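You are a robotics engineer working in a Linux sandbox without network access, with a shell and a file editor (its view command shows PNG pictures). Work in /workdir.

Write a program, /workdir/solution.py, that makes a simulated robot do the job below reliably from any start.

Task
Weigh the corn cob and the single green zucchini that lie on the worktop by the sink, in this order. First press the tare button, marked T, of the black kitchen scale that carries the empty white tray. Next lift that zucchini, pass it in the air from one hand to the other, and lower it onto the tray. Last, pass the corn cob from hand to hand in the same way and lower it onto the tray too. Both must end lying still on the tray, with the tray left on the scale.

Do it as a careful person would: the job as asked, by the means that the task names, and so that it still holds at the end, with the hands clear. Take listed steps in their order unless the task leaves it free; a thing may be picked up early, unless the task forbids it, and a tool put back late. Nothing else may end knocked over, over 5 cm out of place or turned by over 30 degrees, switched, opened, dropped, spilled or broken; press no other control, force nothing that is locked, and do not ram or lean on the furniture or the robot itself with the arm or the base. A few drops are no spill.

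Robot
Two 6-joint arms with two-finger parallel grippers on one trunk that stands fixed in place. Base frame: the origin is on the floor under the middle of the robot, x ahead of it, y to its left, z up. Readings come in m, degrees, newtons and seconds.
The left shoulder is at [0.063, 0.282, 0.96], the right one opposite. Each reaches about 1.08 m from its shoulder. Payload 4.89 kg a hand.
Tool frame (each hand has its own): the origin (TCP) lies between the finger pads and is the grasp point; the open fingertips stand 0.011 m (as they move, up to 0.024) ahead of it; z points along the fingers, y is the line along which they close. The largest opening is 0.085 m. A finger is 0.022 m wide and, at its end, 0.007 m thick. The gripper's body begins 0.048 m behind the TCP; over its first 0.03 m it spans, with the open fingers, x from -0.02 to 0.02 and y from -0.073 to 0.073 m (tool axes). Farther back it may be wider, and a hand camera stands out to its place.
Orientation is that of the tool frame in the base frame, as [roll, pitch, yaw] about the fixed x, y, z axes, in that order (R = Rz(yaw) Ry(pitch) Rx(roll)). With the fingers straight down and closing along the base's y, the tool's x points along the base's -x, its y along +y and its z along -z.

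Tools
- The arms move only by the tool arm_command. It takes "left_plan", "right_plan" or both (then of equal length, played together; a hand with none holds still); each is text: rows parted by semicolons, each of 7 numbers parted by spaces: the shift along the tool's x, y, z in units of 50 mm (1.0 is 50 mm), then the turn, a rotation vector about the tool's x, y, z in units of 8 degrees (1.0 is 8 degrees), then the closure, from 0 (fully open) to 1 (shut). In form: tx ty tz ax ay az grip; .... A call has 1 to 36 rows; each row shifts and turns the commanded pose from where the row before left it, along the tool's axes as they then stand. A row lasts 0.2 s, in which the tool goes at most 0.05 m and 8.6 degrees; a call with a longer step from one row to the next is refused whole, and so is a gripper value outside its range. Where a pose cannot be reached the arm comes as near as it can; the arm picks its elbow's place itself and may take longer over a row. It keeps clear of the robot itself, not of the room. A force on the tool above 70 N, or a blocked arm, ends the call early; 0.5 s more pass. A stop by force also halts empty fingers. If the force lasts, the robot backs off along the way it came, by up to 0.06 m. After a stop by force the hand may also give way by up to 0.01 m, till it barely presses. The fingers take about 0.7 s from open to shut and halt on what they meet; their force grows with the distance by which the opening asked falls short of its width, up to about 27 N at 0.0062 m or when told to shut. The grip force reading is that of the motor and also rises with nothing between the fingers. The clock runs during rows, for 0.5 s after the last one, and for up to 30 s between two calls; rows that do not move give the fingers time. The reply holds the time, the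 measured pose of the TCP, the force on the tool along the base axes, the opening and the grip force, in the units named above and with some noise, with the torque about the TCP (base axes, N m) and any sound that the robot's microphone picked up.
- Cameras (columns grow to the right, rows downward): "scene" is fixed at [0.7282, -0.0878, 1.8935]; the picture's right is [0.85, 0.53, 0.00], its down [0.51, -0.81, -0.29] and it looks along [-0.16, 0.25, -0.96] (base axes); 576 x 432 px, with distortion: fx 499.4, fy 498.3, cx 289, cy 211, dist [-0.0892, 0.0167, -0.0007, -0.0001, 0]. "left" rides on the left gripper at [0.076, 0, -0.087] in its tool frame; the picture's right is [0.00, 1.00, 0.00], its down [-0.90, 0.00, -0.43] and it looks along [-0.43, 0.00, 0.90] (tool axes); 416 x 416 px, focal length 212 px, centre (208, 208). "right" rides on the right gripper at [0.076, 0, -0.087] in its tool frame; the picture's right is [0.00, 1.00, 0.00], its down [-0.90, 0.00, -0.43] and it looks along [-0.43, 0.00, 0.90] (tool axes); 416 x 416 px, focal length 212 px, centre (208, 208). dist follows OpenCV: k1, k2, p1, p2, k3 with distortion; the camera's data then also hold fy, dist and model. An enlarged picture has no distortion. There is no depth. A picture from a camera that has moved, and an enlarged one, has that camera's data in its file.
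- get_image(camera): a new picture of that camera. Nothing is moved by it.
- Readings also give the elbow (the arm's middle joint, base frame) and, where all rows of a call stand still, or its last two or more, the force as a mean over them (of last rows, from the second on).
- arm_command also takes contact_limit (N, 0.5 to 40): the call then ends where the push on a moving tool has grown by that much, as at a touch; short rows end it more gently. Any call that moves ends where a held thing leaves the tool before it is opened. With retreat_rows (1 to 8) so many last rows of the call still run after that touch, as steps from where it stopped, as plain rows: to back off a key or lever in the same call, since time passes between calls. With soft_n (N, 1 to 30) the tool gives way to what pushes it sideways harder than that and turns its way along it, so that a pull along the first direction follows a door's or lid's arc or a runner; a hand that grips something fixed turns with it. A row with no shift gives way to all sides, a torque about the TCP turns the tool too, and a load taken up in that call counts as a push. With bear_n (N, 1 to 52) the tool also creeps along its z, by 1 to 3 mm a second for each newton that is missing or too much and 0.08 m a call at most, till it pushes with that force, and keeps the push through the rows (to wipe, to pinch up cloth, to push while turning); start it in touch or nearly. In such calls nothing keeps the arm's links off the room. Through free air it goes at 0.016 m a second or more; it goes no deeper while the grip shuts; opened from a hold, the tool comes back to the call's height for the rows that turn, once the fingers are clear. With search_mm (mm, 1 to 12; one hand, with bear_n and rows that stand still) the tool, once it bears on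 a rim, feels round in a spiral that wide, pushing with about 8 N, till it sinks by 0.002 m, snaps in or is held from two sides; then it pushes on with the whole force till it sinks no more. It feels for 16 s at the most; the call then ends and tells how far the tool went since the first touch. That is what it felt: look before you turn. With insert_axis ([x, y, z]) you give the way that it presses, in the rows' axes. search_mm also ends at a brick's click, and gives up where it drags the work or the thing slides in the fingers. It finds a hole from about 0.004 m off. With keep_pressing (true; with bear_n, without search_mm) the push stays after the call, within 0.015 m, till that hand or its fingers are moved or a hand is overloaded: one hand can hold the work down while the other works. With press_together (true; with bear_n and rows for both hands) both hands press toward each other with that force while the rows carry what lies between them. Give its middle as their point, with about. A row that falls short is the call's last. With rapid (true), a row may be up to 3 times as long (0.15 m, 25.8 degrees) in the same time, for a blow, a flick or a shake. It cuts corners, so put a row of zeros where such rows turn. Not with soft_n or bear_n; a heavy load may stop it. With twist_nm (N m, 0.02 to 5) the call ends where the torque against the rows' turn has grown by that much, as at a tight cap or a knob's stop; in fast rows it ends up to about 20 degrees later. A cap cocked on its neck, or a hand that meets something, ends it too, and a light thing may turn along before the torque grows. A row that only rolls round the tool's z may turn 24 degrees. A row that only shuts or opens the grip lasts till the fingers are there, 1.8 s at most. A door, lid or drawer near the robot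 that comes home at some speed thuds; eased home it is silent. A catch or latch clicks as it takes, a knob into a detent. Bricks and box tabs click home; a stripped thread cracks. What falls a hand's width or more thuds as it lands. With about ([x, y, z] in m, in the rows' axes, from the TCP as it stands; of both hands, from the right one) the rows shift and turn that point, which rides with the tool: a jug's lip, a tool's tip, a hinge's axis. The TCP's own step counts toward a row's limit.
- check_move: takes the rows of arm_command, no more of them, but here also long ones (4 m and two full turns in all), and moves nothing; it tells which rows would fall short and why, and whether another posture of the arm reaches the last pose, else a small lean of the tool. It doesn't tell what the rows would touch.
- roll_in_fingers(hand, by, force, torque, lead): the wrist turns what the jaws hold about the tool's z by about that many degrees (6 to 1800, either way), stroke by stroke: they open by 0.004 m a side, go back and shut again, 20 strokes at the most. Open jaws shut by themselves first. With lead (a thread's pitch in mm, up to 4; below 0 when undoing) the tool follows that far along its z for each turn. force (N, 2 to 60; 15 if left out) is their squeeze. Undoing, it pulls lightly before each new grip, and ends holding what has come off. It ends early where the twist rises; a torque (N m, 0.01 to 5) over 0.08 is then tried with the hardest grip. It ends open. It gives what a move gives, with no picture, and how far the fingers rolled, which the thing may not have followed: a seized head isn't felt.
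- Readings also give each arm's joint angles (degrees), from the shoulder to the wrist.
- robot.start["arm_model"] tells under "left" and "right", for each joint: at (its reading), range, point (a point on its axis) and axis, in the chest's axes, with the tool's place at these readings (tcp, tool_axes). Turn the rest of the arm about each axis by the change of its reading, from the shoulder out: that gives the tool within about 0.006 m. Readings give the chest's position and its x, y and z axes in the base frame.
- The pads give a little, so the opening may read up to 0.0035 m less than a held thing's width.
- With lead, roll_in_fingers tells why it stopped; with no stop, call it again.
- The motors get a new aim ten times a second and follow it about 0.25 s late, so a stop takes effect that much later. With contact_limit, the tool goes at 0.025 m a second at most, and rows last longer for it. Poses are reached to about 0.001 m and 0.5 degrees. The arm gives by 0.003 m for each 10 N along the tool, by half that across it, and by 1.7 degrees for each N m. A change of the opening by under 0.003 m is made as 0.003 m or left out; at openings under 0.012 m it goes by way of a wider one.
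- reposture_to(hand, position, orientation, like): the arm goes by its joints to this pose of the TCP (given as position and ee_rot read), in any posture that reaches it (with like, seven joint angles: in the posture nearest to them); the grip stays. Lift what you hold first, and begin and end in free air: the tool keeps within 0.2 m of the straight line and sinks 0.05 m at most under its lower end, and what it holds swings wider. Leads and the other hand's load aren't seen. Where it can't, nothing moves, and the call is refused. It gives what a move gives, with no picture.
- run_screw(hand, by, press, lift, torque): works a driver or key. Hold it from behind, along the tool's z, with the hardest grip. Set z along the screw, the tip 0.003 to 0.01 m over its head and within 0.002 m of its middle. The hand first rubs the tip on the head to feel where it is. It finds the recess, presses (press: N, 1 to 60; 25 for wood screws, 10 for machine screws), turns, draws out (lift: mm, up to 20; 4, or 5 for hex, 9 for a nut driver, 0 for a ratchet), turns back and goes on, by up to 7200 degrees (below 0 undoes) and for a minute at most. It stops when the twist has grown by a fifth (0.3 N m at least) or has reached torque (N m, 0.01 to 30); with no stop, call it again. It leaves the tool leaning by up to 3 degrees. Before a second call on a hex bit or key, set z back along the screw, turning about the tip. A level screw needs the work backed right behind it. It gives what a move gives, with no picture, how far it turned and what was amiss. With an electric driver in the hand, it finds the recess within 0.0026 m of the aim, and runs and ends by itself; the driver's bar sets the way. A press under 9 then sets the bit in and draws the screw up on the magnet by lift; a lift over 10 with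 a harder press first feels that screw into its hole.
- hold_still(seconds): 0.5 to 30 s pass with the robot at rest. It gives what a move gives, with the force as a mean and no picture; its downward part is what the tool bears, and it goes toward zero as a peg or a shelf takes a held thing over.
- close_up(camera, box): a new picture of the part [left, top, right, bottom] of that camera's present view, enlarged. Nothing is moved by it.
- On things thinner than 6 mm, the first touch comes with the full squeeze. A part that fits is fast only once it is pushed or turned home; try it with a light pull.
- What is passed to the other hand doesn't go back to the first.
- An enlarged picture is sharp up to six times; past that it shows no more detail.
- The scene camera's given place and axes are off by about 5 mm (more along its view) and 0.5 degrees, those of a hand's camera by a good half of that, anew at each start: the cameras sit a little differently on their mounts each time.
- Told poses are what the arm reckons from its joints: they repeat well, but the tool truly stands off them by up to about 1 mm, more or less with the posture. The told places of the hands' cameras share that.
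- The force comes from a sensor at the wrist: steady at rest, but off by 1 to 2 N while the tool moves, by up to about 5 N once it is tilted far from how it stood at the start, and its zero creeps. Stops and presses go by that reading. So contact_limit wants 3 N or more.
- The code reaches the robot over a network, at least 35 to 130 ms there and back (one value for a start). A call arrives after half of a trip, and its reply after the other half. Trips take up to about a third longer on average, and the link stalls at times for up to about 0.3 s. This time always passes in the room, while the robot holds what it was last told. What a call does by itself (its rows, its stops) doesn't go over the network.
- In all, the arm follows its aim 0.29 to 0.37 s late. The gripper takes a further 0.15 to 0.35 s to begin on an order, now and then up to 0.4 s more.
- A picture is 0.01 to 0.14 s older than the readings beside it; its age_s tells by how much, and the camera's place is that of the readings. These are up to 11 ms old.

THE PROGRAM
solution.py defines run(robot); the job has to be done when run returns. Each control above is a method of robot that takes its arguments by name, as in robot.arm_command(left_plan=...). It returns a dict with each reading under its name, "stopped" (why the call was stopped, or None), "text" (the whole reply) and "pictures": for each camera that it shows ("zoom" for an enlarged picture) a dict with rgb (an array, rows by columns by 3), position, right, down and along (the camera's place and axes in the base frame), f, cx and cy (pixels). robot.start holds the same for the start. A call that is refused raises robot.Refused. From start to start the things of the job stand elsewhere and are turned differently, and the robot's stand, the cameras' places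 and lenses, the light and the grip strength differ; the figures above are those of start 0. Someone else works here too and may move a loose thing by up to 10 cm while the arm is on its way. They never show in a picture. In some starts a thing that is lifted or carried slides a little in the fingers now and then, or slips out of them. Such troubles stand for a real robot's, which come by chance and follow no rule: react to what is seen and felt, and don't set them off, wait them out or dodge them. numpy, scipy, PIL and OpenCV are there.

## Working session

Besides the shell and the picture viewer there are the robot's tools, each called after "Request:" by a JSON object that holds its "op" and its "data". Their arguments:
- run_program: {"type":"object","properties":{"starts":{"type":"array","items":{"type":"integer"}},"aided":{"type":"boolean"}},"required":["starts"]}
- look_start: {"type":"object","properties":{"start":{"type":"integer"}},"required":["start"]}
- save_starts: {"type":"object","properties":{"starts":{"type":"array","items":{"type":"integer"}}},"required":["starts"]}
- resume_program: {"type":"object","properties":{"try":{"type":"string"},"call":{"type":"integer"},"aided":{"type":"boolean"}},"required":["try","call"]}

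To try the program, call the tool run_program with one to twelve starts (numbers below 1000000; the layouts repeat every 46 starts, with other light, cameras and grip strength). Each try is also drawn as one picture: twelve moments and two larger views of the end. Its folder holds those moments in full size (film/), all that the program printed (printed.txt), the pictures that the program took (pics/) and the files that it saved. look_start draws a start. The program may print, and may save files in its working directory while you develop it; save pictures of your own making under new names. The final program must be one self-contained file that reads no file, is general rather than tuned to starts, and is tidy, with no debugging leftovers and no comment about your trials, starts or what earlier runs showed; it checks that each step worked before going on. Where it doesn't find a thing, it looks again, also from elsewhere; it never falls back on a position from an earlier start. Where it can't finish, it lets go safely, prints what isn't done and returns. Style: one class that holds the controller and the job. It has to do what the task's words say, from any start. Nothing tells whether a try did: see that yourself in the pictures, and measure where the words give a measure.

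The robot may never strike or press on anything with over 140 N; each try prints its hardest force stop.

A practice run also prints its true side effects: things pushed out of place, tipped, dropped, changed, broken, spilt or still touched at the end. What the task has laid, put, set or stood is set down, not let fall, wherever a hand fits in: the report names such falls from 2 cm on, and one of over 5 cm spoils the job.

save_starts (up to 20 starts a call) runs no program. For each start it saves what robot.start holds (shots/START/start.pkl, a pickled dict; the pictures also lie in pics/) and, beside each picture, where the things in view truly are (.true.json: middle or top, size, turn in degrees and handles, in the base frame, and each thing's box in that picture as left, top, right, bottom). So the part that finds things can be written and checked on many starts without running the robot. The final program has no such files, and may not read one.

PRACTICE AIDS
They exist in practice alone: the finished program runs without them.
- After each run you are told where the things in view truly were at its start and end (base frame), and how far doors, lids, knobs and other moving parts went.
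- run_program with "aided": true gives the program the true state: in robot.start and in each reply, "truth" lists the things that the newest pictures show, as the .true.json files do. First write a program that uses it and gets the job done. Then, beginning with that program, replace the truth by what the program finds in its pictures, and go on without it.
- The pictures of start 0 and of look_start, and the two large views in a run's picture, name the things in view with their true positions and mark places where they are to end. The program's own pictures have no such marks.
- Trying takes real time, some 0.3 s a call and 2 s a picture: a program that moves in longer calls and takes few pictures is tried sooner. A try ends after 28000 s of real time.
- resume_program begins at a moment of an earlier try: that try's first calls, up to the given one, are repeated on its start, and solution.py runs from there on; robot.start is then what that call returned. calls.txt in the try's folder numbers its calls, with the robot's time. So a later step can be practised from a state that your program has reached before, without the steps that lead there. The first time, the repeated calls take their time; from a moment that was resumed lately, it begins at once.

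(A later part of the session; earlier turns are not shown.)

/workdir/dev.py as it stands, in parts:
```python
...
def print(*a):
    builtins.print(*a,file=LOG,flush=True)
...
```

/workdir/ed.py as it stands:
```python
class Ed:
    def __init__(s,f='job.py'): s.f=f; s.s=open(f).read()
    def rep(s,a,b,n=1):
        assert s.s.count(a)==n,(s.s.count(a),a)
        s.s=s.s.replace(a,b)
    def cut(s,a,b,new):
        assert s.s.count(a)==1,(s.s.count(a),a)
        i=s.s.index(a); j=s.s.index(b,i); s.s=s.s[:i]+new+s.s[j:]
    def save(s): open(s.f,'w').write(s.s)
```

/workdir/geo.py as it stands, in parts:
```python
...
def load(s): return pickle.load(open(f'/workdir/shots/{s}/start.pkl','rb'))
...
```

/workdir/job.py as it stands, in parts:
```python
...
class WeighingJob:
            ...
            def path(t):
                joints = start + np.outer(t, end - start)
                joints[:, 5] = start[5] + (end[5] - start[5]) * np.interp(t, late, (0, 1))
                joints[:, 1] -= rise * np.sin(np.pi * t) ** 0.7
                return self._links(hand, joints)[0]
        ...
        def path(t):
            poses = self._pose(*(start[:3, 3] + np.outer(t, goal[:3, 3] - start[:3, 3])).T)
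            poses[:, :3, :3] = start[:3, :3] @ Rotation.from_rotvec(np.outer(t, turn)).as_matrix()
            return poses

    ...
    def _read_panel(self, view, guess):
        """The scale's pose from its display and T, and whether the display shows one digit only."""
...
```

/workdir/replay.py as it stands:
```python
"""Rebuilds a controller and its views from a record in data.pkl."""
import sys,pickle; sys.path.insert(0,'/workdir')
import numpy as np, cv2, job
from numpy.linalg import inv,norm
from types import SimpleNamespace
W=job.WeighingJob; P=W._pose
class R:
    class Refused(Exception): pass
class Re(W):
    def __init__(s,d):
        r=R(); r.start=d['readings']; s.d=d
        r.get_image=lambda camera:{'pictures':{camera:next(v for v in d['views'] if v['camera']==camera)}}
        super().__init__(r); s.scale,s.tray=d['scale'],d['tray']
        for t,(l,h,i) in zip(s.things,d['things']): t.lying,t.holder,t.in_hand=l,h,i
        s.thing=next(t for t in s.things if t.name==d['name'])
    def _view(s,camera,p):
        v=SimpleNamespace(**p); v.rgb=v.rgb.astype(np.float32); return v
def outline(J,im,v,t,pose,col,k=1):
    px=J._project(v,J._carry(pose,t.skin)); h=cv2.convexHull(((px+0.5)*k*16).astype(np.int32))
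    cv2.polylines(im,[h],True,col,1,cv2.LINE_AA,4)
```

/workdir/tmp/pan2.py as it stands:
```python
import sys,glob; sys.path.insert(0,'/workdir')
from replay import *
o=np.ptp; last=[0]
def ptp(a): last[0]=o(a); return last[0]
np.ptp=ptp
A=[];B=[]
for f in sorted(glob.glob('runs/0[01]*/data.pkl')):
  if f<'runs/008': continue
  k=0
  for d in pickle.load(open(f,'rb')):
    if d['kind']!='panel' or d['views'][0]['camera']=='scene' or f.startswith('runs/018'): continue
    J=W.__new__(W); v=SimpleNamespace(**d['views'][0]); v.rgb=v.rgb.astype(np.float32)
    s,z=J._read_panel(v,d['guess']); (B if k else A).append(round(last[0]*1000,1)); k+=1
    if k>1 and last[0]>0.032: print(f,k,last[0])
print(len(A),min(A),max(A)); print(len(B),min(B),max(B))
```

Request:
{"op": "run_program", "data": {"starts": [30,31,32,33,34,35]}}

```text
start 30: the program ran to its end; ended at 208 s after 89 calls; force stops 0; side effects: none; picture: runs/020_start30/film.png
truly, at the start (base frame, m): kitchen scale tare button middle [0.764, -0.018, 0.929], slid to -0.0 (shut 0.0, open 0.002); zucchini middle [0.714, 0.231, 0.933], turned -51.0 degrees; corn tray middle [0.89, 0.037, 0.937], turned -90.0 degrees; corn cob middle [0.716, -0.229, 0.933], turned -174.0 degrees
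truly, at the end (base frame, m): kitchen scale tare button middle [0.764, -0.018, 0.929], slid to -0.0 (shut 0.0, open 0.002); zucchini middle [0.918, 0.036, 0.954], turned -103.0 degrees; corn tray middle [0.891, 0.038, 0.937], turned -90.0 degrees; corn cob middle [0.848, 0.047, 0.955], turned -90.0 degrees
truly, parts that move: kitchen scale tare button slides from 0 (shut) to 2 (open) mm: -0 at the start, -0 to 1.6 on the way, -0 at the end
The scale is tared.
The zucchini has passed from the left hand to the right.
The zucchini lies on the tray.
The corn cob has passed from the right hand to the left.
The corn cob lies on the tray.
Done: the zucchini and the corn cob lie still on the tared scale's tray.

start 31: the program ran to its end; ended at 212 s after 90 calls; force stops 0; side effects: none; picture: runs/020_start31/film.png
truly, at the start (base frame, m): kitchen scale tare button middle [0.764, -0.163, 0.929], slid to -0.0 (shut 0.0, open 0.002); zucchini middle [0.954, 0.141, 0.933], turned 28.0 degrees; corn tray middle [0.89, -0.108, 0.937], turned -90.0 degrees; corn cob middle [0.805, -0.323, 0.933], turned 0.0 degrees; scrubbing brush middle [0.803, -0.468, 0.952], turned -170.0 degrees; kitchen scale middle [0.85, -0.108, 0.919], turned -90.0 degrees; sponge middle [0.77, -0.63, 0.926]
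truly, at the end (base frame, m): kitchen scale tare button middle [0.764, -0.163, 0.929], slid to -0.0 (shut 0.0, open 0.002); zucchini middle [0.851, -0.173, 0.952], turned -75.0 degrees; corn tray middle [0.89, -0.108, 0.937], turned -90.0 degrees; corn cob middle [0.891, -0.077, 0.955], turned 121.0 degrees
truly, parts that move: kitchen scale tare button slides from 0 (shut) to 2 (open) mm: -0 at the start, -0 to 1.7 on the way, -0 at the end
The scale is tared.
The zucchini has passed from the left hand to the right.
The zucchini lies on the tray.
The corn cob has passed from the right hand to the left.
The corn cob lies on the tray.
Done: the zucchini and the corn cob lie still on the tared scale's tray.

start 32: the program ran to its end; ended at 207 s after 89 calls; force stops 0; side effects: none; picture: runs/020_start32/film.png
truly, at the start (base frame, m): kitchen scale tare button middle [0.853, -0.075, 0.929], slid to -0.0 (shut 0.0, open 0.002); zucchini middle [0.841, 0.245, 0.933], turned 160.0 degrees; corn tray middle [0.979, -0.02, 0.937], turned -90.0 degrees; corn cob middle [0.738, -0.257, 0.933], turned 12.0 degrees
truly, at the end (base frame, m): kitchen scale tare button middle [0.853, -0.075, 0.929], slid to -0.0 (shut 0.0, open 0.002); zucchini middle [0.979, -0.105, 0.953], turned 165.0 degrees; corn tray middle [0.979, -0.02, 0.937], turned -90.0 degrees; corn cob middle [0.977, 0.024, 0.955], turned 128.0 degrees
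truly, parts that move: kitchen scale tare button slides from 0 (shut) to 2 (open) mm: -0 at the start, -0 to 1.6 on the way, -0 at the end
The scale is tared.
The zucchini has passed from the left hand to the right.
The zucchini lies on the tray.
The corn cob has passed from the right hand to the left.
The corn cob lies on the tray.
Done: the zucchini and the corn cob lie still on the tared scale's tray.

start 33: the program ran to its end; ended at 214 s after 89 calls; force stops 0; side effects: none; picture: runs/020_start33/film.png
truly, at the start (base frame, m): kitchen scale tare button middle [0.764, 0.09, 0.929], slid to -0.0 (shut 0.0, open 0.002); zucchini middle [1.049, 0.339, 0.933], turned 119.0 degrees; corn tray middle [0.89, 0.145, 0.937], turned -90.0 degrees; corn cob middle [0.638, -0.003, 0.933], turned 123.0 degrees; scrubbing brush middle [0.803, -0.214, 0.952], turned -170.0 degrees; kitchen scale middle [0.85, 0.145, 0.919], turned -90.0 degrees
truly, at the end (base frame, m): kitchen scale tare button middle [0.764, 0.09, 0.929], slid to -0.0 (shut 0.0, open 0.002); zucchini middle [0.907, 0.084, 0.955], turned 63.0 degrees; corn tray middle [0.89, 0.145, 0.937], turned -90.0 degrees; corn cob middle [0.86, 0.162, 0.955], turned -105.0 degrees
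truly, parts that move: kitchen scale tare button slides from 0 (shut) to 2 (open) mm: -0 at the start, -0 to 1.6 on the way, -0 at the end
The scale is tared.
The zucchini has passed from the left hand to the right.
The zucchini lies on the tray.
The corn cob has passed from the right hand to the left.
The corn cob lies on the tray.
Done: the zucchini and the corn cob lie still on the tared scale's tray.

start 34: the program ran to its end; ended at 196 s after 86 calls; force stops 0; side effects: none; picture: runs/020_start34/film.png
truly, at the start (base frame, m): kitchen scale tare button middle [0.797, -0.075, 0.929], slid to -0.0 (shut 0.0, open 0.002); zucchini middle [0.697, 0.244, 0.933], turned -111.0 degrees; corn tray middle [0.923, -0.02, 0.937], turned -90.0 degrees; corn cob middle [0.676, -0.286, 0.933], turned 79.0 degrees
truly, at the end (base frame, m): kitchen scale tare button middle [0.797, -0.075, 0.929], slid to -0.0 (shut 0.0, open 0.002); zucchini middle [0.89, -0.078, 0.953], turned -75.0 degrees; corn tray middle [0.923, -0.02, 0.937], turned -90.0 degrees; corn cob middle [0.92, 0.022, 0.955], turned 127.0 degrees
truly, parts that move: kitchen scale tare button slides from 0 (shut) to 2 (open) mm: -0 at the start, -0 to 1.4 on the way, -0 at the end
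The scale is tared.
The zucchini has passed from the left hand to the right.
The zucchini lies on the tray.
The corn cob has passed from the right hand to the left.
The corn cob lies on the tray.
Done: the zucchini and the corn cob lie still on the tared scale's tray.

start 35: the program ran to its end; ended at 213 s after 91 calls; force stops 0; side effects: none; picture: runs/020_start35/film.png
truly, at the start (base frame, m): kitchen scale tare button middle [0.873, -0.125, 0.929], slid to -0.0 (shut 0.0, open 0.002); zucchini middle [0.91, 0.19, 0.933], turned -100.0 degrees; corn tray middle [0.999, -0.07, 0.937], turned -90.0 degrees; corn cob middle [1.035, -0.276, 0.933], turned -5.0 degrees
truly, at the end (base frame, m): kitchen scale tare button middle [0.873, -0.125, 0.929], slid to -0.0 (shut 0.0, open 0.002); zucchini middle [0.998, -0.146, 0.953], turned 164.0 degrees; corn tray middle [0.999, -0.07, 0.937], turned -90.0 degrees; corn cob middle [0.997, -0.031, 0.955], turned 128.0 degrees
truly, parts that move: kitchen scale tare button slides from 0 (shut) to 2 (open) mm: -0 at the start, -0 to 1.6 on the way, -0 at the end
The scale is tared.
The zucchini has passed from the left hand to the right.
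The zucchini lies on the tray.
The corn cob has passed from the right hand to the left.
The corn cob lies on the tray.
Done: the zucchini and the corn cob lie still on the tared scale's tray.
```

View /workdir/runs/020_start33/film.png

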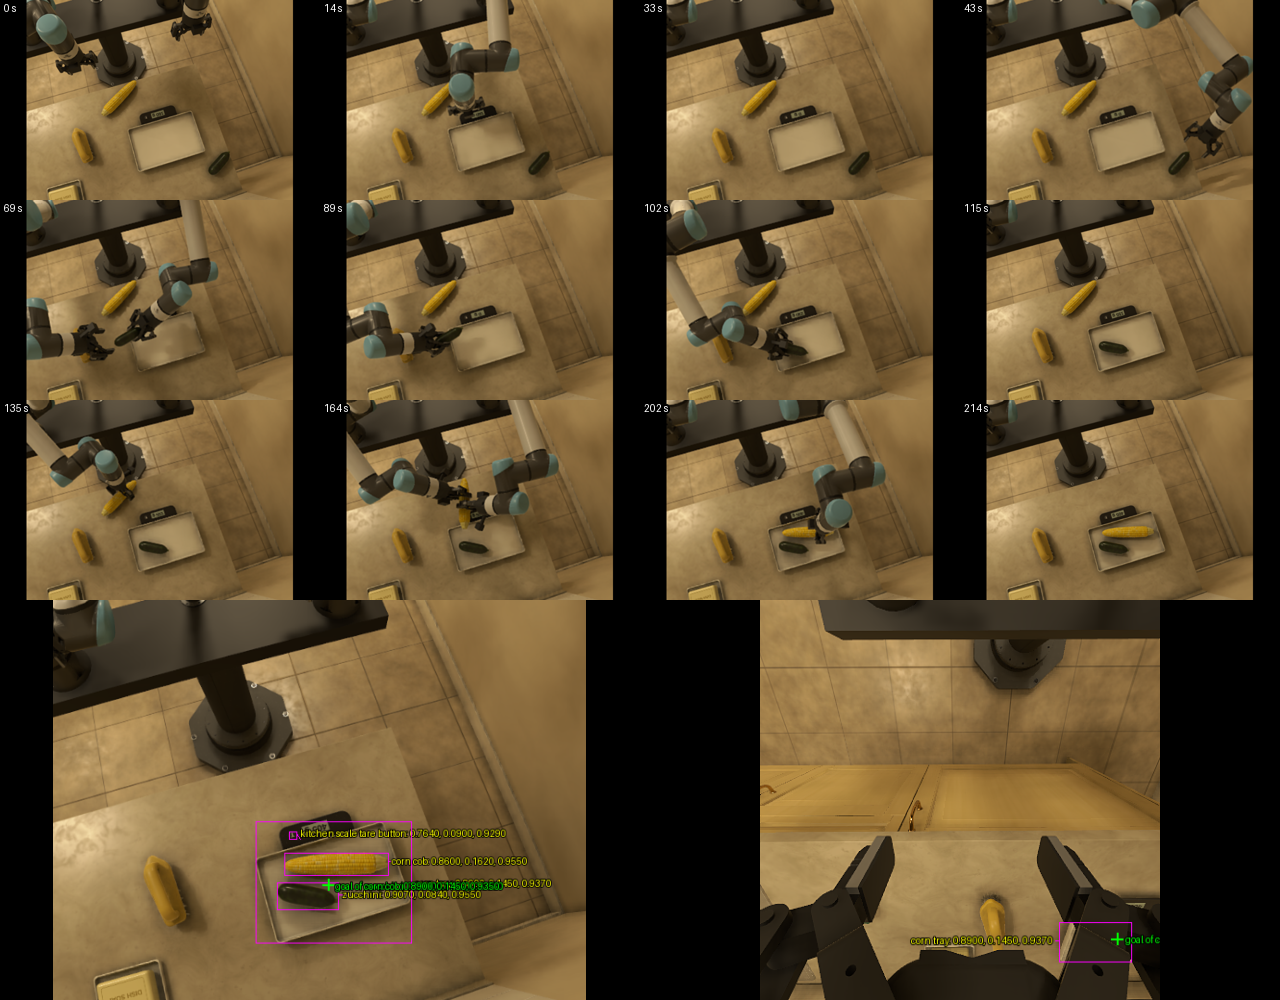

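```bash
cd /workdir && ls runs/020_start33 runs/020_start33/film; cat runs/020_start33/printed.txt; ls runs/020_start33/pics | grep png | tr '\n' ' '
```

```text
runs/020_start33:
calls.txt
film
film.png
pics
printed.txt
solution.py

runs/020_start33/film:
00_0s.png
01_14s.png
02_33s.png
03_43s.png
04_69s.png
05_89s.png
06_102s.png
07_115s.png
08_135s.png
09_164s.png
10_202s.png
11_214s.png
The scale is tared.
The zucchini has passed from the left hand to the right.
The zucchini lies on the tray.
The corn cob has passed from the right hand to the left.
The corn cob lies on the tray.
Done: the zucchini and the corn cob lie still on the tared scale's tray.
000_left.png 000_right.png 000_scene.png 002_left.png 005_right.png 006_scene.png 007_zoom.png 010_left.png 019_left.png 022_scene.png 023_zoom.png 024_scene.png 025_zoom.png 028_left.png 035_left.png 040_left.png 041_right.png 049_left.png 050_right.png 055_right.png 066_scene.png 067_zoom.png 068_scene.png 069_zoom.png 072_right.png 079_right.png 085_left.png 086_right.png 093_left.png 094_right.png 100_left.png 109_scene.png 110_zoom.png 112_scene.png 113_zoom.png 
```

Request:
{"op": "run_program", "data": {"starts": [36,37,38,39,40,41,42,43,44,45]}}

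```text
start 36: the program ran to its end; ended at 218 s after 89 calls; force stops 0; side effects: none; picture: runs/021_start36/film.png
truly, at the start (base frame, m): kitchen scale tare button middle [0.888, -0.125, 0.929], slid to -0.0 (shut 0.0, open 0.002); zucchini middle [0.77, 0.05, 0.933], turned -45.0 degrees; corn tray middle [1.014, -0.07, 0.937], turned -90.0 degrees; corn cob middle [1.068, -0.296, 0.933], turned 3.0 degrees
truly, at the end (base frame, m): kitchen scale tare button middle [0.888, -0.125, 0.929], slid to -0.0 (shut 0.0, open 0.002); zucchini middle [0.999, -0.149, 0.953], turned 164.0 degrees; corn tray middle [1.015, -0.07, 0.937], turned -90.0 degrees; corn cob middle [1.014, -0.039, 0.955], turned 126.0 degrees
truly, parts that move: kitchen scale tare button slides from 0 (shut) to 2 (open) mm: -0 at the start, -0 to 1.7 on the way, -0 at the end
The scale is tared.
The zucchini has passed from the left hand to the right.
The zucchini lies on the tray.
The corn cob has passed from the right hand to the left.
The corn cob lies on the tray.
Done: the zucchini and the corn cob lie still on the tared scale's tray.

start 37: the program ran to its end; ended at 203 s after 87 calls; force stops 0; side effects: none; picture: runs/021_start37/film.png
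truly, at the start (base frame, m): kitchen scale tare button middle [0.764, 0.068, 0.929], slid to -0.0 (shut 0.0, open 0.002); zucchini middle [0.901, 0.373, 0.933], turned -130.0 degrees; corn tray middle [0.89, 0.123, 0.937], turned -90.0 degrees; corn cob middle [0.971, -0.121, 0.933], turned 11.0 degrees; scrubbing brush middle [0.803, -0.237, 0.952], turned -170.0 degrees
truly, at the end (base frame, m): kitchen scale tare button middle [0.764, 0.068, 0.929], slid to -0.0 (shut 0.0, open 0.002); zucchini middle [0.912, 0.083, 0.952], turned 77.0 degrees; corn tray middle [0.89, 0.123, 0.937], turned -90.0 degrees; corn cob middle [0.856, 0.142, 0.955], turned 82.0 degrees
truly, parts that move: kitchen scale tare button slides from 0 (shut) to 2 (open) mm: -0 at the start, -0 to 1.6 on the way, -0 at the end
The scale is tared.
The zucchini has passed from the left hand to the right.
The zucchini lies on the tray.
The corn cob has passed from the right hand to the left.
The corn cob lies on the tray.
Done: the zucchini and the corn cob lie still on the tared scale's tray.

start 38: the program ran to its end; ended at 218 s after 88 calls; force stops 0; side effects: none; picture: runs/021_start38/film.png
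truly, at the start (base frame, m): kitchen scale tare button middle [0.81, -0.075, 0.929], slid to -0.0 (shut 0.0, open 0.002); zucchini middle [0.792, 0.215, 0.933], turned -66.0 degrees; corn tray middle [0.936, -0.02, 0.937], turned -90.0 degrees; corn cob middle [0.806, -0.257, 0.933], turned 178.0 degrees
truly, at the end (base frame, m): kitchen scale tare button middle [0.81, -0.075, 0.929], slid to -0.0 (shut 0.0, open 0.002); zucchini middle [0.958, -0.084, 0.954], turned -104.0 degrees; corn tray middle [0.936, -0.02, 0.937], turned -90.0 degrees; corn cob middle [0.901, 0.003, 0.955], turned 82.0 degrees
truly, parts that move: kitchen scale tare button slides from 0 (shut) to 2 (open) mm: -0 at the start, -0 to 1.6 on the way, -0 at the end
The scale is tared.
The zucchini has passed from the left hand to the right.
The zucchini lies on the tray.
The corn cob has passed from the right hand to the left.
The corn cob lies on the tray.
Done: the zucchini and the corn cob lie still on the tared scale's tray.

start 39: the program ran to its end; ended at 204 s after 85 calls; force stops 0; side effects: none; picture: runs/021_start39/film.png
truly, at the start (base frame, m): kitchen scale tare button middle [0.764, -0.047, 0.929], slid to -0.0 (shut 0.0, open 0.002); zucchini middle [0.895, 0.227, 0.933], turned -31.0 degrees; corn tray middle [0.89, 0.008, 0.937], turned -90.0 degrees; corn cob middle [0.652, -0.133, 0.933], turned 5.0 degrees; scrubbing brush middle [0.803, -0.352, 0.952], turned -170.0 degrees; kitchen scale middle [0.85, 0.008, 0.919], turned -90.0 degrees
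truly, at the end (base frame, m): kitchen scale tare button middle [0.764, -0.047, 0.929], slid to -0.0 (shut 0.0, open 0.002); zucchini middle [0.856, -0.055, 0.953], turned -74.0 degrees; corn tray middle [0.89, 0.008, 0.937], turned -90.0 degrees; corn cob middle [0.909, 0.029, 0.955], turned 113.0 degrees
truly, parts that move: kitchen scale tare button slides from 0 (shut) to 2 (open) mm: -0 at the start, -0 to 1.7 on the way, -0 at the end; sink unit cupboard door turns from 0 (shut) to 94 (open) degrees: 0 at the start, 0 to 0 on the way, 0 at the end
The scale is tared.
The zucchini has passed from the left hand to the right.
The zucchini lies on the tray.
The corn cob has passed from the right hand to the left.
The corn cob lies on the tray.
Done: the zucchini and the corn cob lie still on the tared scale's tray.

start 40: the program ran to its end; ended at 222 s after 87 calls; force stops 0; side effects: none; picture: runs/021_start40/film.png
truly, at the start (base frame, m): kitchen scale tare button middle [0.836, -0.025, 0.929], slid to -0.0 (shut 0.0, open 0.002); zucchini middle [0.878, 0.303, 0.933], turned -14.0 degrees; corn tray middle [0.962, 0.03, 0.937], turned -90.0 degrees; corn cob middle [0.772, -0.192, 0.933], turned -8.0 degrees; scrubbing brush middle [0.875, -0.33, 0.952], turned -170.0 degrees; sponge middle [0.77, -0.53, 0.926]
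truly, at the end (base frame, m): kitchen scale tare button middle [0.836, -0.025, 0.929], slid to -0.0 (shut 0.0, open 0.002); zucchini middle [0.95, -0.053, 0.953], turned 165.0 degrees; corn tray middle [0.963, 0.029, 0.937], turned -90.0 degrees; corn cob middle [0.963, 0.059, 0.955], turned 128.0 degrees
truly, parts that move: kitchen scale tare button slides from 0 (shut) to 2 (open) mm: -0 at the start, -0 to 1.6 on the way, -0 at the end
The scale is tared.
The zucchini has passed from the left hand to the right.
The zucchini lies on the tray.
The corn cob has passed from the right hand to the left.
The corn cob lies on the tray.
Done: the zucchini and the corn cob lie still on the tared scale's tray.

start 41: the program ran to its end; ended at 243 s after 97 calls; force stops 0; side effects: none; picture: runs/021_start41/film.png
truly, at the start (base frame, m): kitchen scale tare button middle [0.814, -0.09, 0.929], slid to -0.0 (shut 0.0, open 0.002); zucchini middle [0.743, 0.168, 0.933], turned -124.0 degrees; corn tray middle [0.94, -0.035, 0.937], turned -90.0 degrees; corn cob middle [0.909, -0.29, 0.933], turned -172.0 degrees
truly, at the end (base frame, m): kitchen scale tare button middle [0.814, -0.09, 0.929], slid to -0.0 (shut 0.0, open 0.002); zucchini middle [0.969, -0.061, 0.953], turned -104.0 degrees; corn tray middle [0.94, -0.035, 0.937], turned -90.0 degrees; corn cob middle [0.901, -0.017, 0.955], turned 81.0 degrees
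truly, parts that move: kitchen scale tare button slides from 0 (shut) to 2 (open) mm: -0 at the start, -0 to 1.7 on the way, -0 at the end
The scale is tared.
The zucchini has passed from the left hand to the right.
The zucchini lies on the tray.
The corn cob has passed from the right hand to the left.
The corn cob lies on the tray.
Done: the zucchini and the corn cob lie still on the tared scale's tray.

start 42: the program ran to its end; ended at 198 s after 87 calls; force stops 0; side effects: none; picture: runs/021_start42/film.png
truly, at the start (base frame, m): kitchen scale tare button middle [0.693, -0.125, 0.929], slid to -0.0 (shut 0.0, open 0.002); zucchini middle [0.748, 0.23, 0.933], turned -22.0 degrees; corn tray middle [0.819, -0.07, 0.937], turned -90.0 degrees; corn cob middle [0.927, -0.283, 0.933], turned 9.0 degrees; scrubbing brush middle [0.732, -0.43, 0.952], turned -170.0 degrees; kitchen scale middle [0.779, -0.07, 0.919], turned -90.0 degrees
truly, at the end (base frame, m): kitchen scale tare button middle [0.693, -0.125, 0.929], slid to -0.0 (shut 0.0, open 0.002); zucchini middle [0.854, -0.068, 0.952], turned -104.0 degrees; corn tray middle [0.819, -0.07, 0.937], turned -90.0 degrees; corn cob middle [0.783, -0.047, 0.955], turned 90.0 degrees
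truly, parts that move: kitchen scale tare button slides from 0 (shut) to 2 (open) mm: -0 at the start, -0 to 1.6 on the way, -0 at the end
The scale is tared.
The zucchini has passed from the left hand to the right.
The zucchini lies on the tray.
The corn cob has passed from the right hand to the left.
The corn cob lies on the tray.
Done: the zucchini and the corn cob lie still on the tared scale's tray.

start 43: the program ran to its end; ended at 204 s after 89 calls; force stops 0; side effects: none; picture: runs/021_start43/film.png
truly, at the start (base frame, m): kitchen scale tare button middle [0.814, 0.035, 0.929], slid to -0.0 (shut 0.0, open 0.002); zucchini middle [0.723, 0.318, 0.933], turned 103.0 degrees; corn tray middle [0.94, 0.09, 0.937], turned -90.0 degrees; corn cob middle [0.925, -0.17, 0.933], turned 171.0 degrees
truly, at the end (base frame, m): kitchen scale tare button middle [0.814, 0.035, 0.929], slid to -0.0 (shut 0.0, open 0.002); zucchini middle [0.963, 0.033, 0.952], turned 64.0 degrees; corn tray middle [0.94, 0.09, 0.937], turned -90.0 degrees; corn cob middle [0.92, 0.109, 0.955], turned -112.0 degrees
truly, parts that move: kitchen scale tare button slides from 0 (shut) to 2 (open) mm: -0 at the start, -0 to 1.6 on the way, -0 at the end
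The scale is tared.
The zucchini has passed from the left hand to the right.
The zucchini lies on the tray.
The corn cob has passed from the right hand to the left.
The corn cob lies on the tray.
Done: the zucchini and the corn cob lie still on the tared scale's tray.

start 44: the program ran to its end; ended at 240 s after 102 calls; force stops 0; side effects: none; picture: runs/021_start44/film.png
truly, at the start (base frame, m): kitchen scale tare button middle [0.847, -0.125, 0.929], slid to -0.0 (shut 0.0, open 0.002); zucchini middle [0.795, 0.212, 0.933], turned 57.0 degrees; corn tray middle [0.973, -0.07, 0.937], turned -90.0 degrees; corn cob middle [0.944, -0.28, 0.933], turned 180.0 degrees
truly, at the end (base frame, m): kitchen scale tare button middle [0.847, -0.125, 0.929], slid to -0.0 (shut 0.0, open 0.002); zucchini middle [0.97, -0.15, 0.953], turned 164.0 degrees; corn tray middle [0.973, -0.07, 0.937], turned -90.0 degrees; corn cob middle [0.973, -0.032, 0.955], turned -52.0 degrees
truly, parts that move: kitchen scale tare button slides from 0 (shut) to 2 (open) mm: -0 at the start, -0 to 1.6 on the way, -0 at the end
Taring: the display has not gone to zero.
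The scale is tared.
The zucchini has passed from the left hand to the right.
The zucchini lies on the tray.
The corn cob has passed from the right hand to the left.
The corn cob lies on the tray.
Done: the zucchini and the corn cob lie still on the tared scale's tray.

start 45: the program ran to its end; ended at 196 s after 86 calls; force stops 0; side effects: none; picture: runs/021_start45/film.png
truly, at the start (base frame, m): kitchen scale tare button middle [0.814, -0.036, 0.929], slid to -0.0 (shut 0.0, open 0.002); zucchini middle [0.672, 0.194, 0.933], turned -97.0 degrees; corn tray middle [0.94, 0.019, 0.937], turned -90.0 degrees; corn cob middle [0.869, -0.221, 0.933], turned 20.0 degrees
truly, at the end (base frame, m): kitchen scale tare button middle [0.814, -0.036, 0.929], slid to -0.0 (shut 0.0, open 0.002); zucchini middle [0.968, -0.006, 0.954], turned -104.0 degrees; corn tray middle [0.94, 0.019, 0.937], turned -90.0 degrees; corn cob middle [0.904, 0.028, 0.955], turned 83.0 degrees
truly, parts that move: kitchen scale tare button slides from 0 (shut) to 2 (open) mm: -0 at the start, -0 to 1.7 on the way, -0 at the end
The scale is tared.
The zucchini has passed from the left hand to the right.
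The zucchini lies on the tray.
The corn cob has passed from the right hand to the left.
The corn cob lies on the tray.
Done: the zucchini and the corn cob lie still on the tared scale's tray.
```

```bash
cd /workdir && cat > tmp/ends.py <<'E'
import sys,glob,cv2,numpy as np
ims=[]
for d in sorted(sum((glob.glob(f'runs/{p}*') for p in sys.argv[1:]),[])):
    z=sorted(glob.glob(d+'/pics/*_zoom.png'))[-1]; im=cv2.imread(z); im=cv2.resize((255*(im/255)**0.6).astype(np.uint8),(300,280))
    cv2.putText(im,d.split('start')[1],(5,22),0,0.8,(0,0,255),2); ims.append(im)
while len(ims)%6: ims.append(ims[0]*0)
cv2.imwrite('tmp/m.png',np.vstack([np.hstack(ims[i:i+6]) for i in range(0,len(ims),6)]))
E
python tmp/ends.py 020 021; ls runs/021_start44/pics | grep png | head -16 | tr '\n' ' '; python - <<'E'
import cv2,glob,numpy as np
f=[x for x in sorted(glob.glob('/workdir/runs/021_start44/pics/0[1-3]*.png')) if 'left' in x or 'right' in x][:4]; print(f)
cv2.imwrite('/workdir/tmp/m2.png',np.hstack([(255*(cv2.imread(x)/255)**0.6).astype(np.uint8) for x in f]))
E
```

```text
000_left.png 000_right.png 000_scene.png 002_left.png 005_right.png 006_scene.png 007_zoom.png 010_right.png 019_right.png 023_scene.png 024_zoom.png 027_right.png 036_right.png 039_scene.png 040_zoom.png 041_scene.png ['/workdir/runs/021_start44/pics/010_right.png', '/workdir/runs/021_start44/pics/019_right.png', '/workdir/runs/021_start44/pics/027_right.png', '/workdir/runs/021_start44/pics/036_right.png']
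```

View /workdir/tmp/m.png

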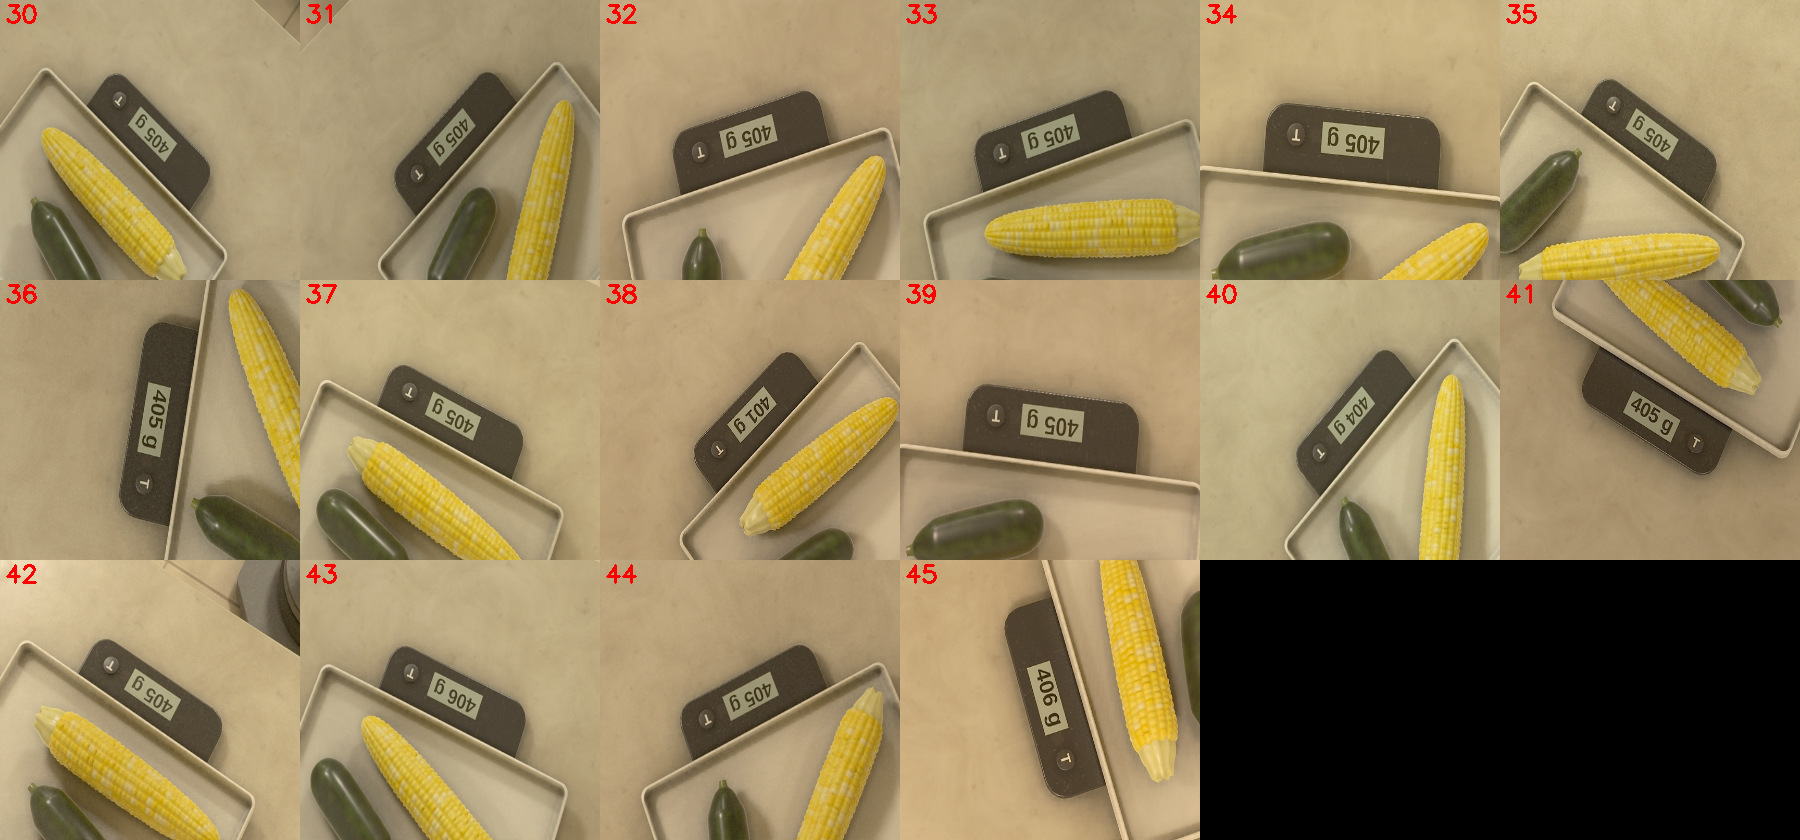

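View /workdir/tmp/m2.png

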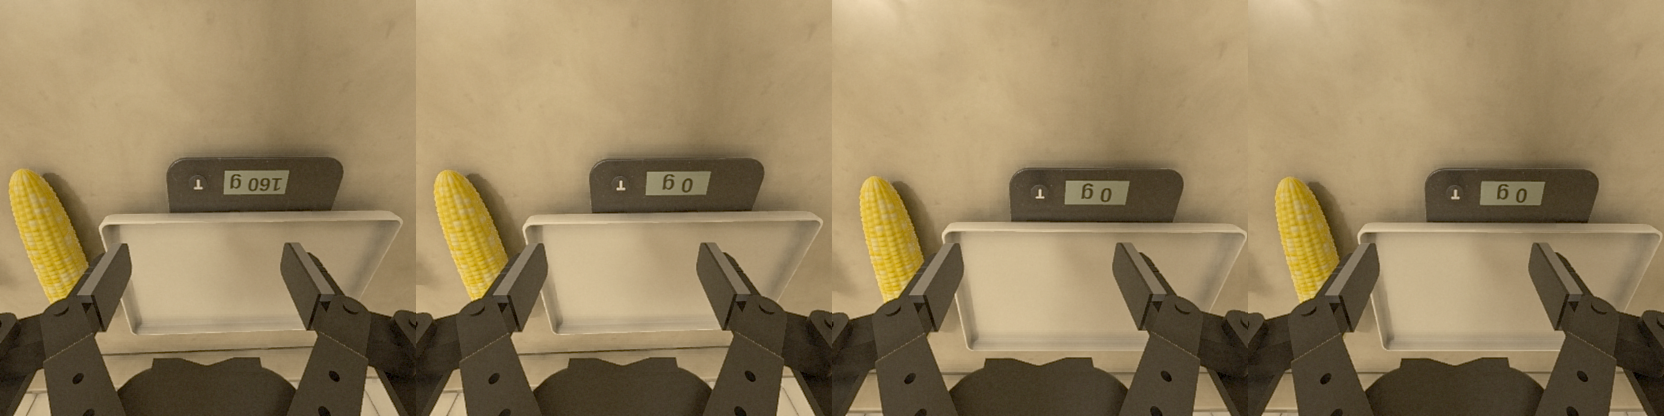

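```bash
cd /workdir && cat runs/021_start44/pics/019_right.json | head -c 700; echo; cat > tmp/p44.py <<'E'
import sys,json; sys.path.insert(0,'/workdir')
from replay import *
J=W.__new__(W); J.camera_shift={'scene':np.zeros(3)}
pic=json.load(open('runs/021_start44/pics/019_right.json')); pic['rgb']=cv2.imread('runs/021_start44/pics/019_right.png')[...,::-1]
o=J._lay_flat; got=[]
J._lay_flat=lambda *a:(got.append(o(*a)),got[-1])[1]
ims=[]
for dz in (0,-0.004,-0.008,0.004,0.008):
    v=J._view('scene',pic); v.position=v.position+(0,0,dz)
    s,z=J._read_panel(v,P(0.847,-0.07)); g=got[-1][1]; print(dz,z,s[:2,3],np.degrees(np.arctan2(s[1,0],s[0,0])),g.mean(0)[[0,1,2,3,-4,-3,-2,-1]].round(),g.mean(1)[[0,1,2,-3,-2,-1]].round(),np.percentile(g,[0,5,50,80]))
    ims.append(cv2.resize(g.astype(np.uint8),None,fx=4,fy=4,interpolation=0))
cv2.imwrite('tmp/m.png',np.vstack(ims))
E
python tmp/p44.py
python - <<'E'
import cv2,glob,numpy as np
rows=[]
for s in (38,40,43,45,41):
    z=sorted(glob.glob(f'/workdir/runs/021_start{s}/pics/*_scene.png'))[-2:]; a,b=[cv2.imread(x).astype(np.float32) for x in z]
    zz=sorted(glob.glob(f'/workdir/runs/021_start{s}/pics/*_zoom.png'))[-2:]; c,d=[cv2.resize(cv2.imread(x),(300,280)).astype(np.float32) for x in zz]
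    D=lambda a,b:np.clip(cv2.GaussianBlur(a-b,(0,0),1)*5+128,0,255)
    rows.append(np.vstack([255*(c/255)**.6,255*(d/255)**.6,cv2.resize(D(a,b)[66:346,138:438],(300,280))]))
cv2.imwrite('/workdir/tmp/m2.png',np.hstack(rows).astype(np.uint8))
E
```

```text
{"position": [0.7638, -0.1297, 1.1161], "right": [-0.0065, 0.9995, 0.0294], "down": [0.863, -0.0092, 0.5052], "along": [0.5053, 0.0286, -0.8625], "f": 212.5, "cx": 208.0, "cy": 208.0, "age_s": 0.029}
0 False [ 0.84674216 -0.07153754] 0.6303854608198866 [98. 98. 98. 98. 79. 80. 80. 80.] [80. 78. 79. 80. 80. 82.] [19.1875     28.10839844 82.96875    94.125     ]
-0.004 True [ 0.84498031 -0.07208426] 0.7966637667358014 [99. 98. 98. 98. 80. 80. 80. 80.] [81. 78. 79. 80. 81. 83.] [19.4921875  28.87646484 83.12207031 94.4375    ]
-0.008 True [ 0.8432231  -0.07212829] 0.5877281563944511 [99. 99. 99. 98. 80. 80. 80. 80.] [82. 79. 78. 80. 82. 84.] [18.42089844 29.07714844 83.07714844 94.76953125]
0.004 True [ 0.84850578 -0.07153668] 0.6168031404021989 [98. 98. 98. 97. 80. 80. 80. 80.] [79. 78. 79. 80. 80. 81.] [18.75       27.86914062 82.88183594 93.78125   ]
0.008 True [ 0.85027665 -0.07153891] 0.8534273233092137 [98. 98. 97. 97. 80. 80. 80. 80.] [78. 78. 79. 80. 80. 80.] [18.         27.90136719 82.89453125 93.6015625 ]
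```

View /workdir/tmp/m2.png

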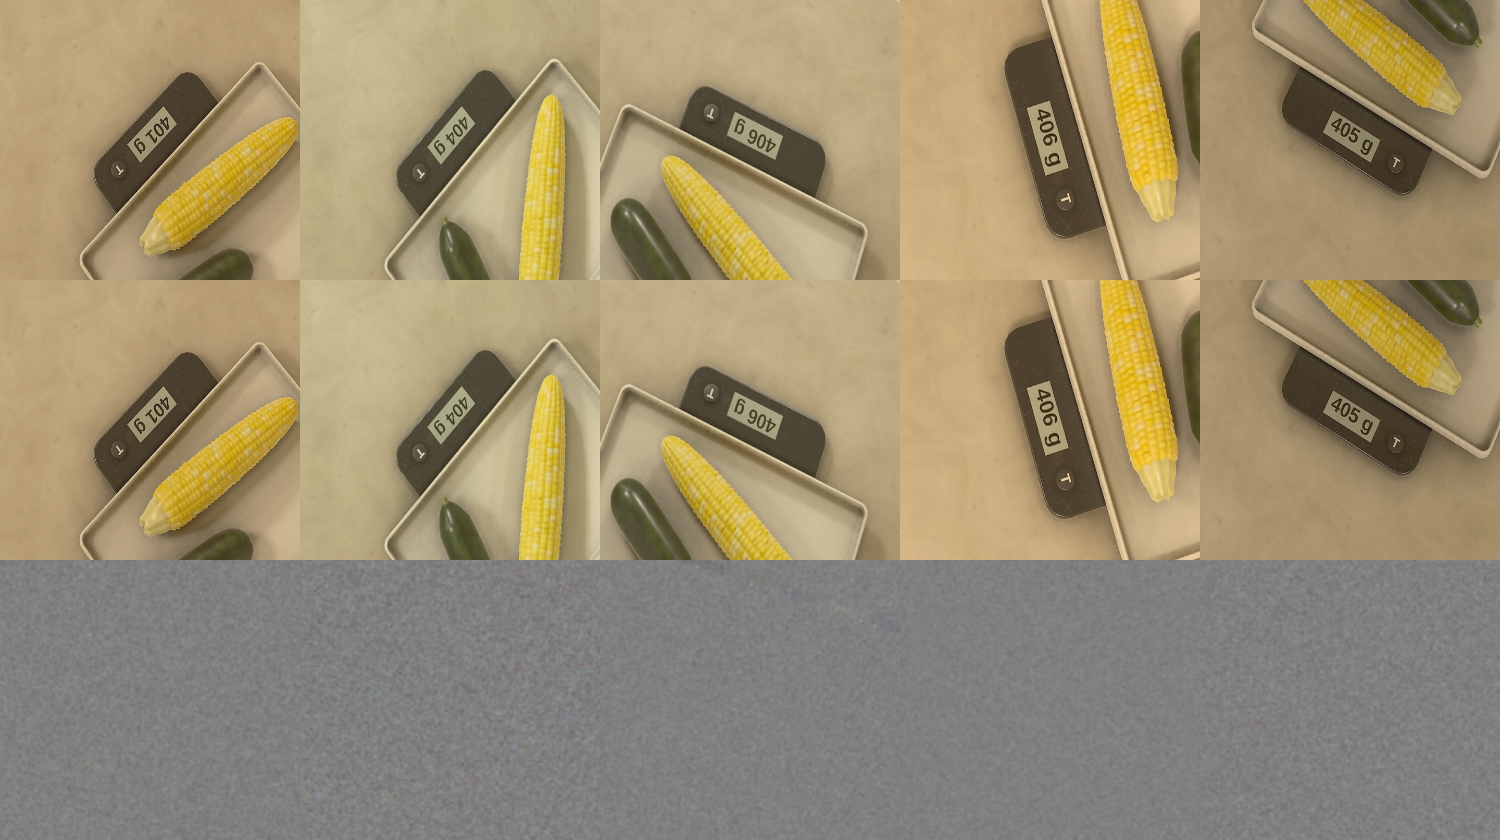

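```bash
cd /workdir && cat > tmp/e5.py <<'E'
import sys; sys.path.insert(0,'/workdir')
from ed import Ed
e=Ed()
e.rep("dark = grey < (level + np.percentile(grey, 80)) / 2","dark = grey < np.percentile(grey, (4, 70)).mean()")
e.save()
E
python tmp/e5.py; python tmp/pan2.py; python tmp/p44.py | cut -c1-14
cat > tmp/pan3.py <<'E'
import sys,json,glob,re; sys.path.insert(0,'/workdir')
from replay import *
J=W.__new__(W); J.camera_shift={'scene':np.zeros(3)}
o=np.ptp; last=[0]
def ptp(a): last[0]=o(a); return last[0]
np.ptp=ptp
for d in sorted(sum((glob.glob(f'runs/{p}*') for p in sys.argv[1:]),[])):
    fs=[f for f in sorted(glob.glob(d+'/pics/*.json')) if re.search('left|right',f) and int(f.split('/')[-1][:3])>7][:2]; out=[]
    for f in fs:
        pic=json.load(open(f)); pic['rgb']=cv2.imread(f[:-4]+'png')[...,::-1]; v=J._view('scene',pic)
        a=v.axes[2]+0.0*v.axes[1]; c=v.position+a*(0.93-v.position[2])/a[2]
        for dx,dy in ((0,0.05),(-0.03,0.05),(0.03,0.05),(-0.015,0.03)):
            try: s,z=J._read_panel(v,P(c[0]+dx,c[1]+dy)); s,z=J._read_panel(v,s); out.append(float(round(last[0]*1000,1))); break
            except RuntimeError: pass
    print(d[-2:],out,end='; ')
E
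python tmp/pan3.py 020 021
```

```text
runs/010_start24/data.pkl 3 0.049
72 46.5 49.0
76 27.5 49.0
0 True [ 0.846
-0.004 True [ 
-0.008 True [ 
0.004 True [ 0
0.008 True [ 0
30 [49.0, 29.0]; 31 [48.0, 28.0]; 32 [46.0, 27.5]; 33 [48.5, 28.5]; 34 [48.0, 28.5]; 35 [48.5, 29.0]; 36 [48.0, 28.5]; 37 [47.0, 28.0]; 38 [47.0, 28.0]; 39 [48.0, 28.0]; 40 [49.0, 29.0]; 41 [48.5, 28.5]; 42 [49.0, 29.0]; 43 [49.5, 29.5]; 44 [48.0, 28.5]; 45 [46.5, 27.5]; 
```

```bash
cd /workdir && cp job.py solution.py && cp job.py tmp/job_v6.py && python -c "
import numpy as np
r=np.random.default_rng(5); L=r.permutation(46); print([int(46*r.integers(300,21000)+l) for l in L])"
```

```text
[207328, 516568, 323239, 294639, 781471, 159678, 315128, 126894, 155739, 281354, 678916, 565643, 440881, 175259, 774587, 775362, 238072, 70617, 318315, 152854, 775442, 508495, 496629, 290463, 496002, 935029, 238718, 745133, 27635, 312573, 902418, 843441, 95504, 816538, 818315, 445373, 364106, 947322, 919370, 658632, 394133, 213961, 905474, 269698, 543389, 656230]
```

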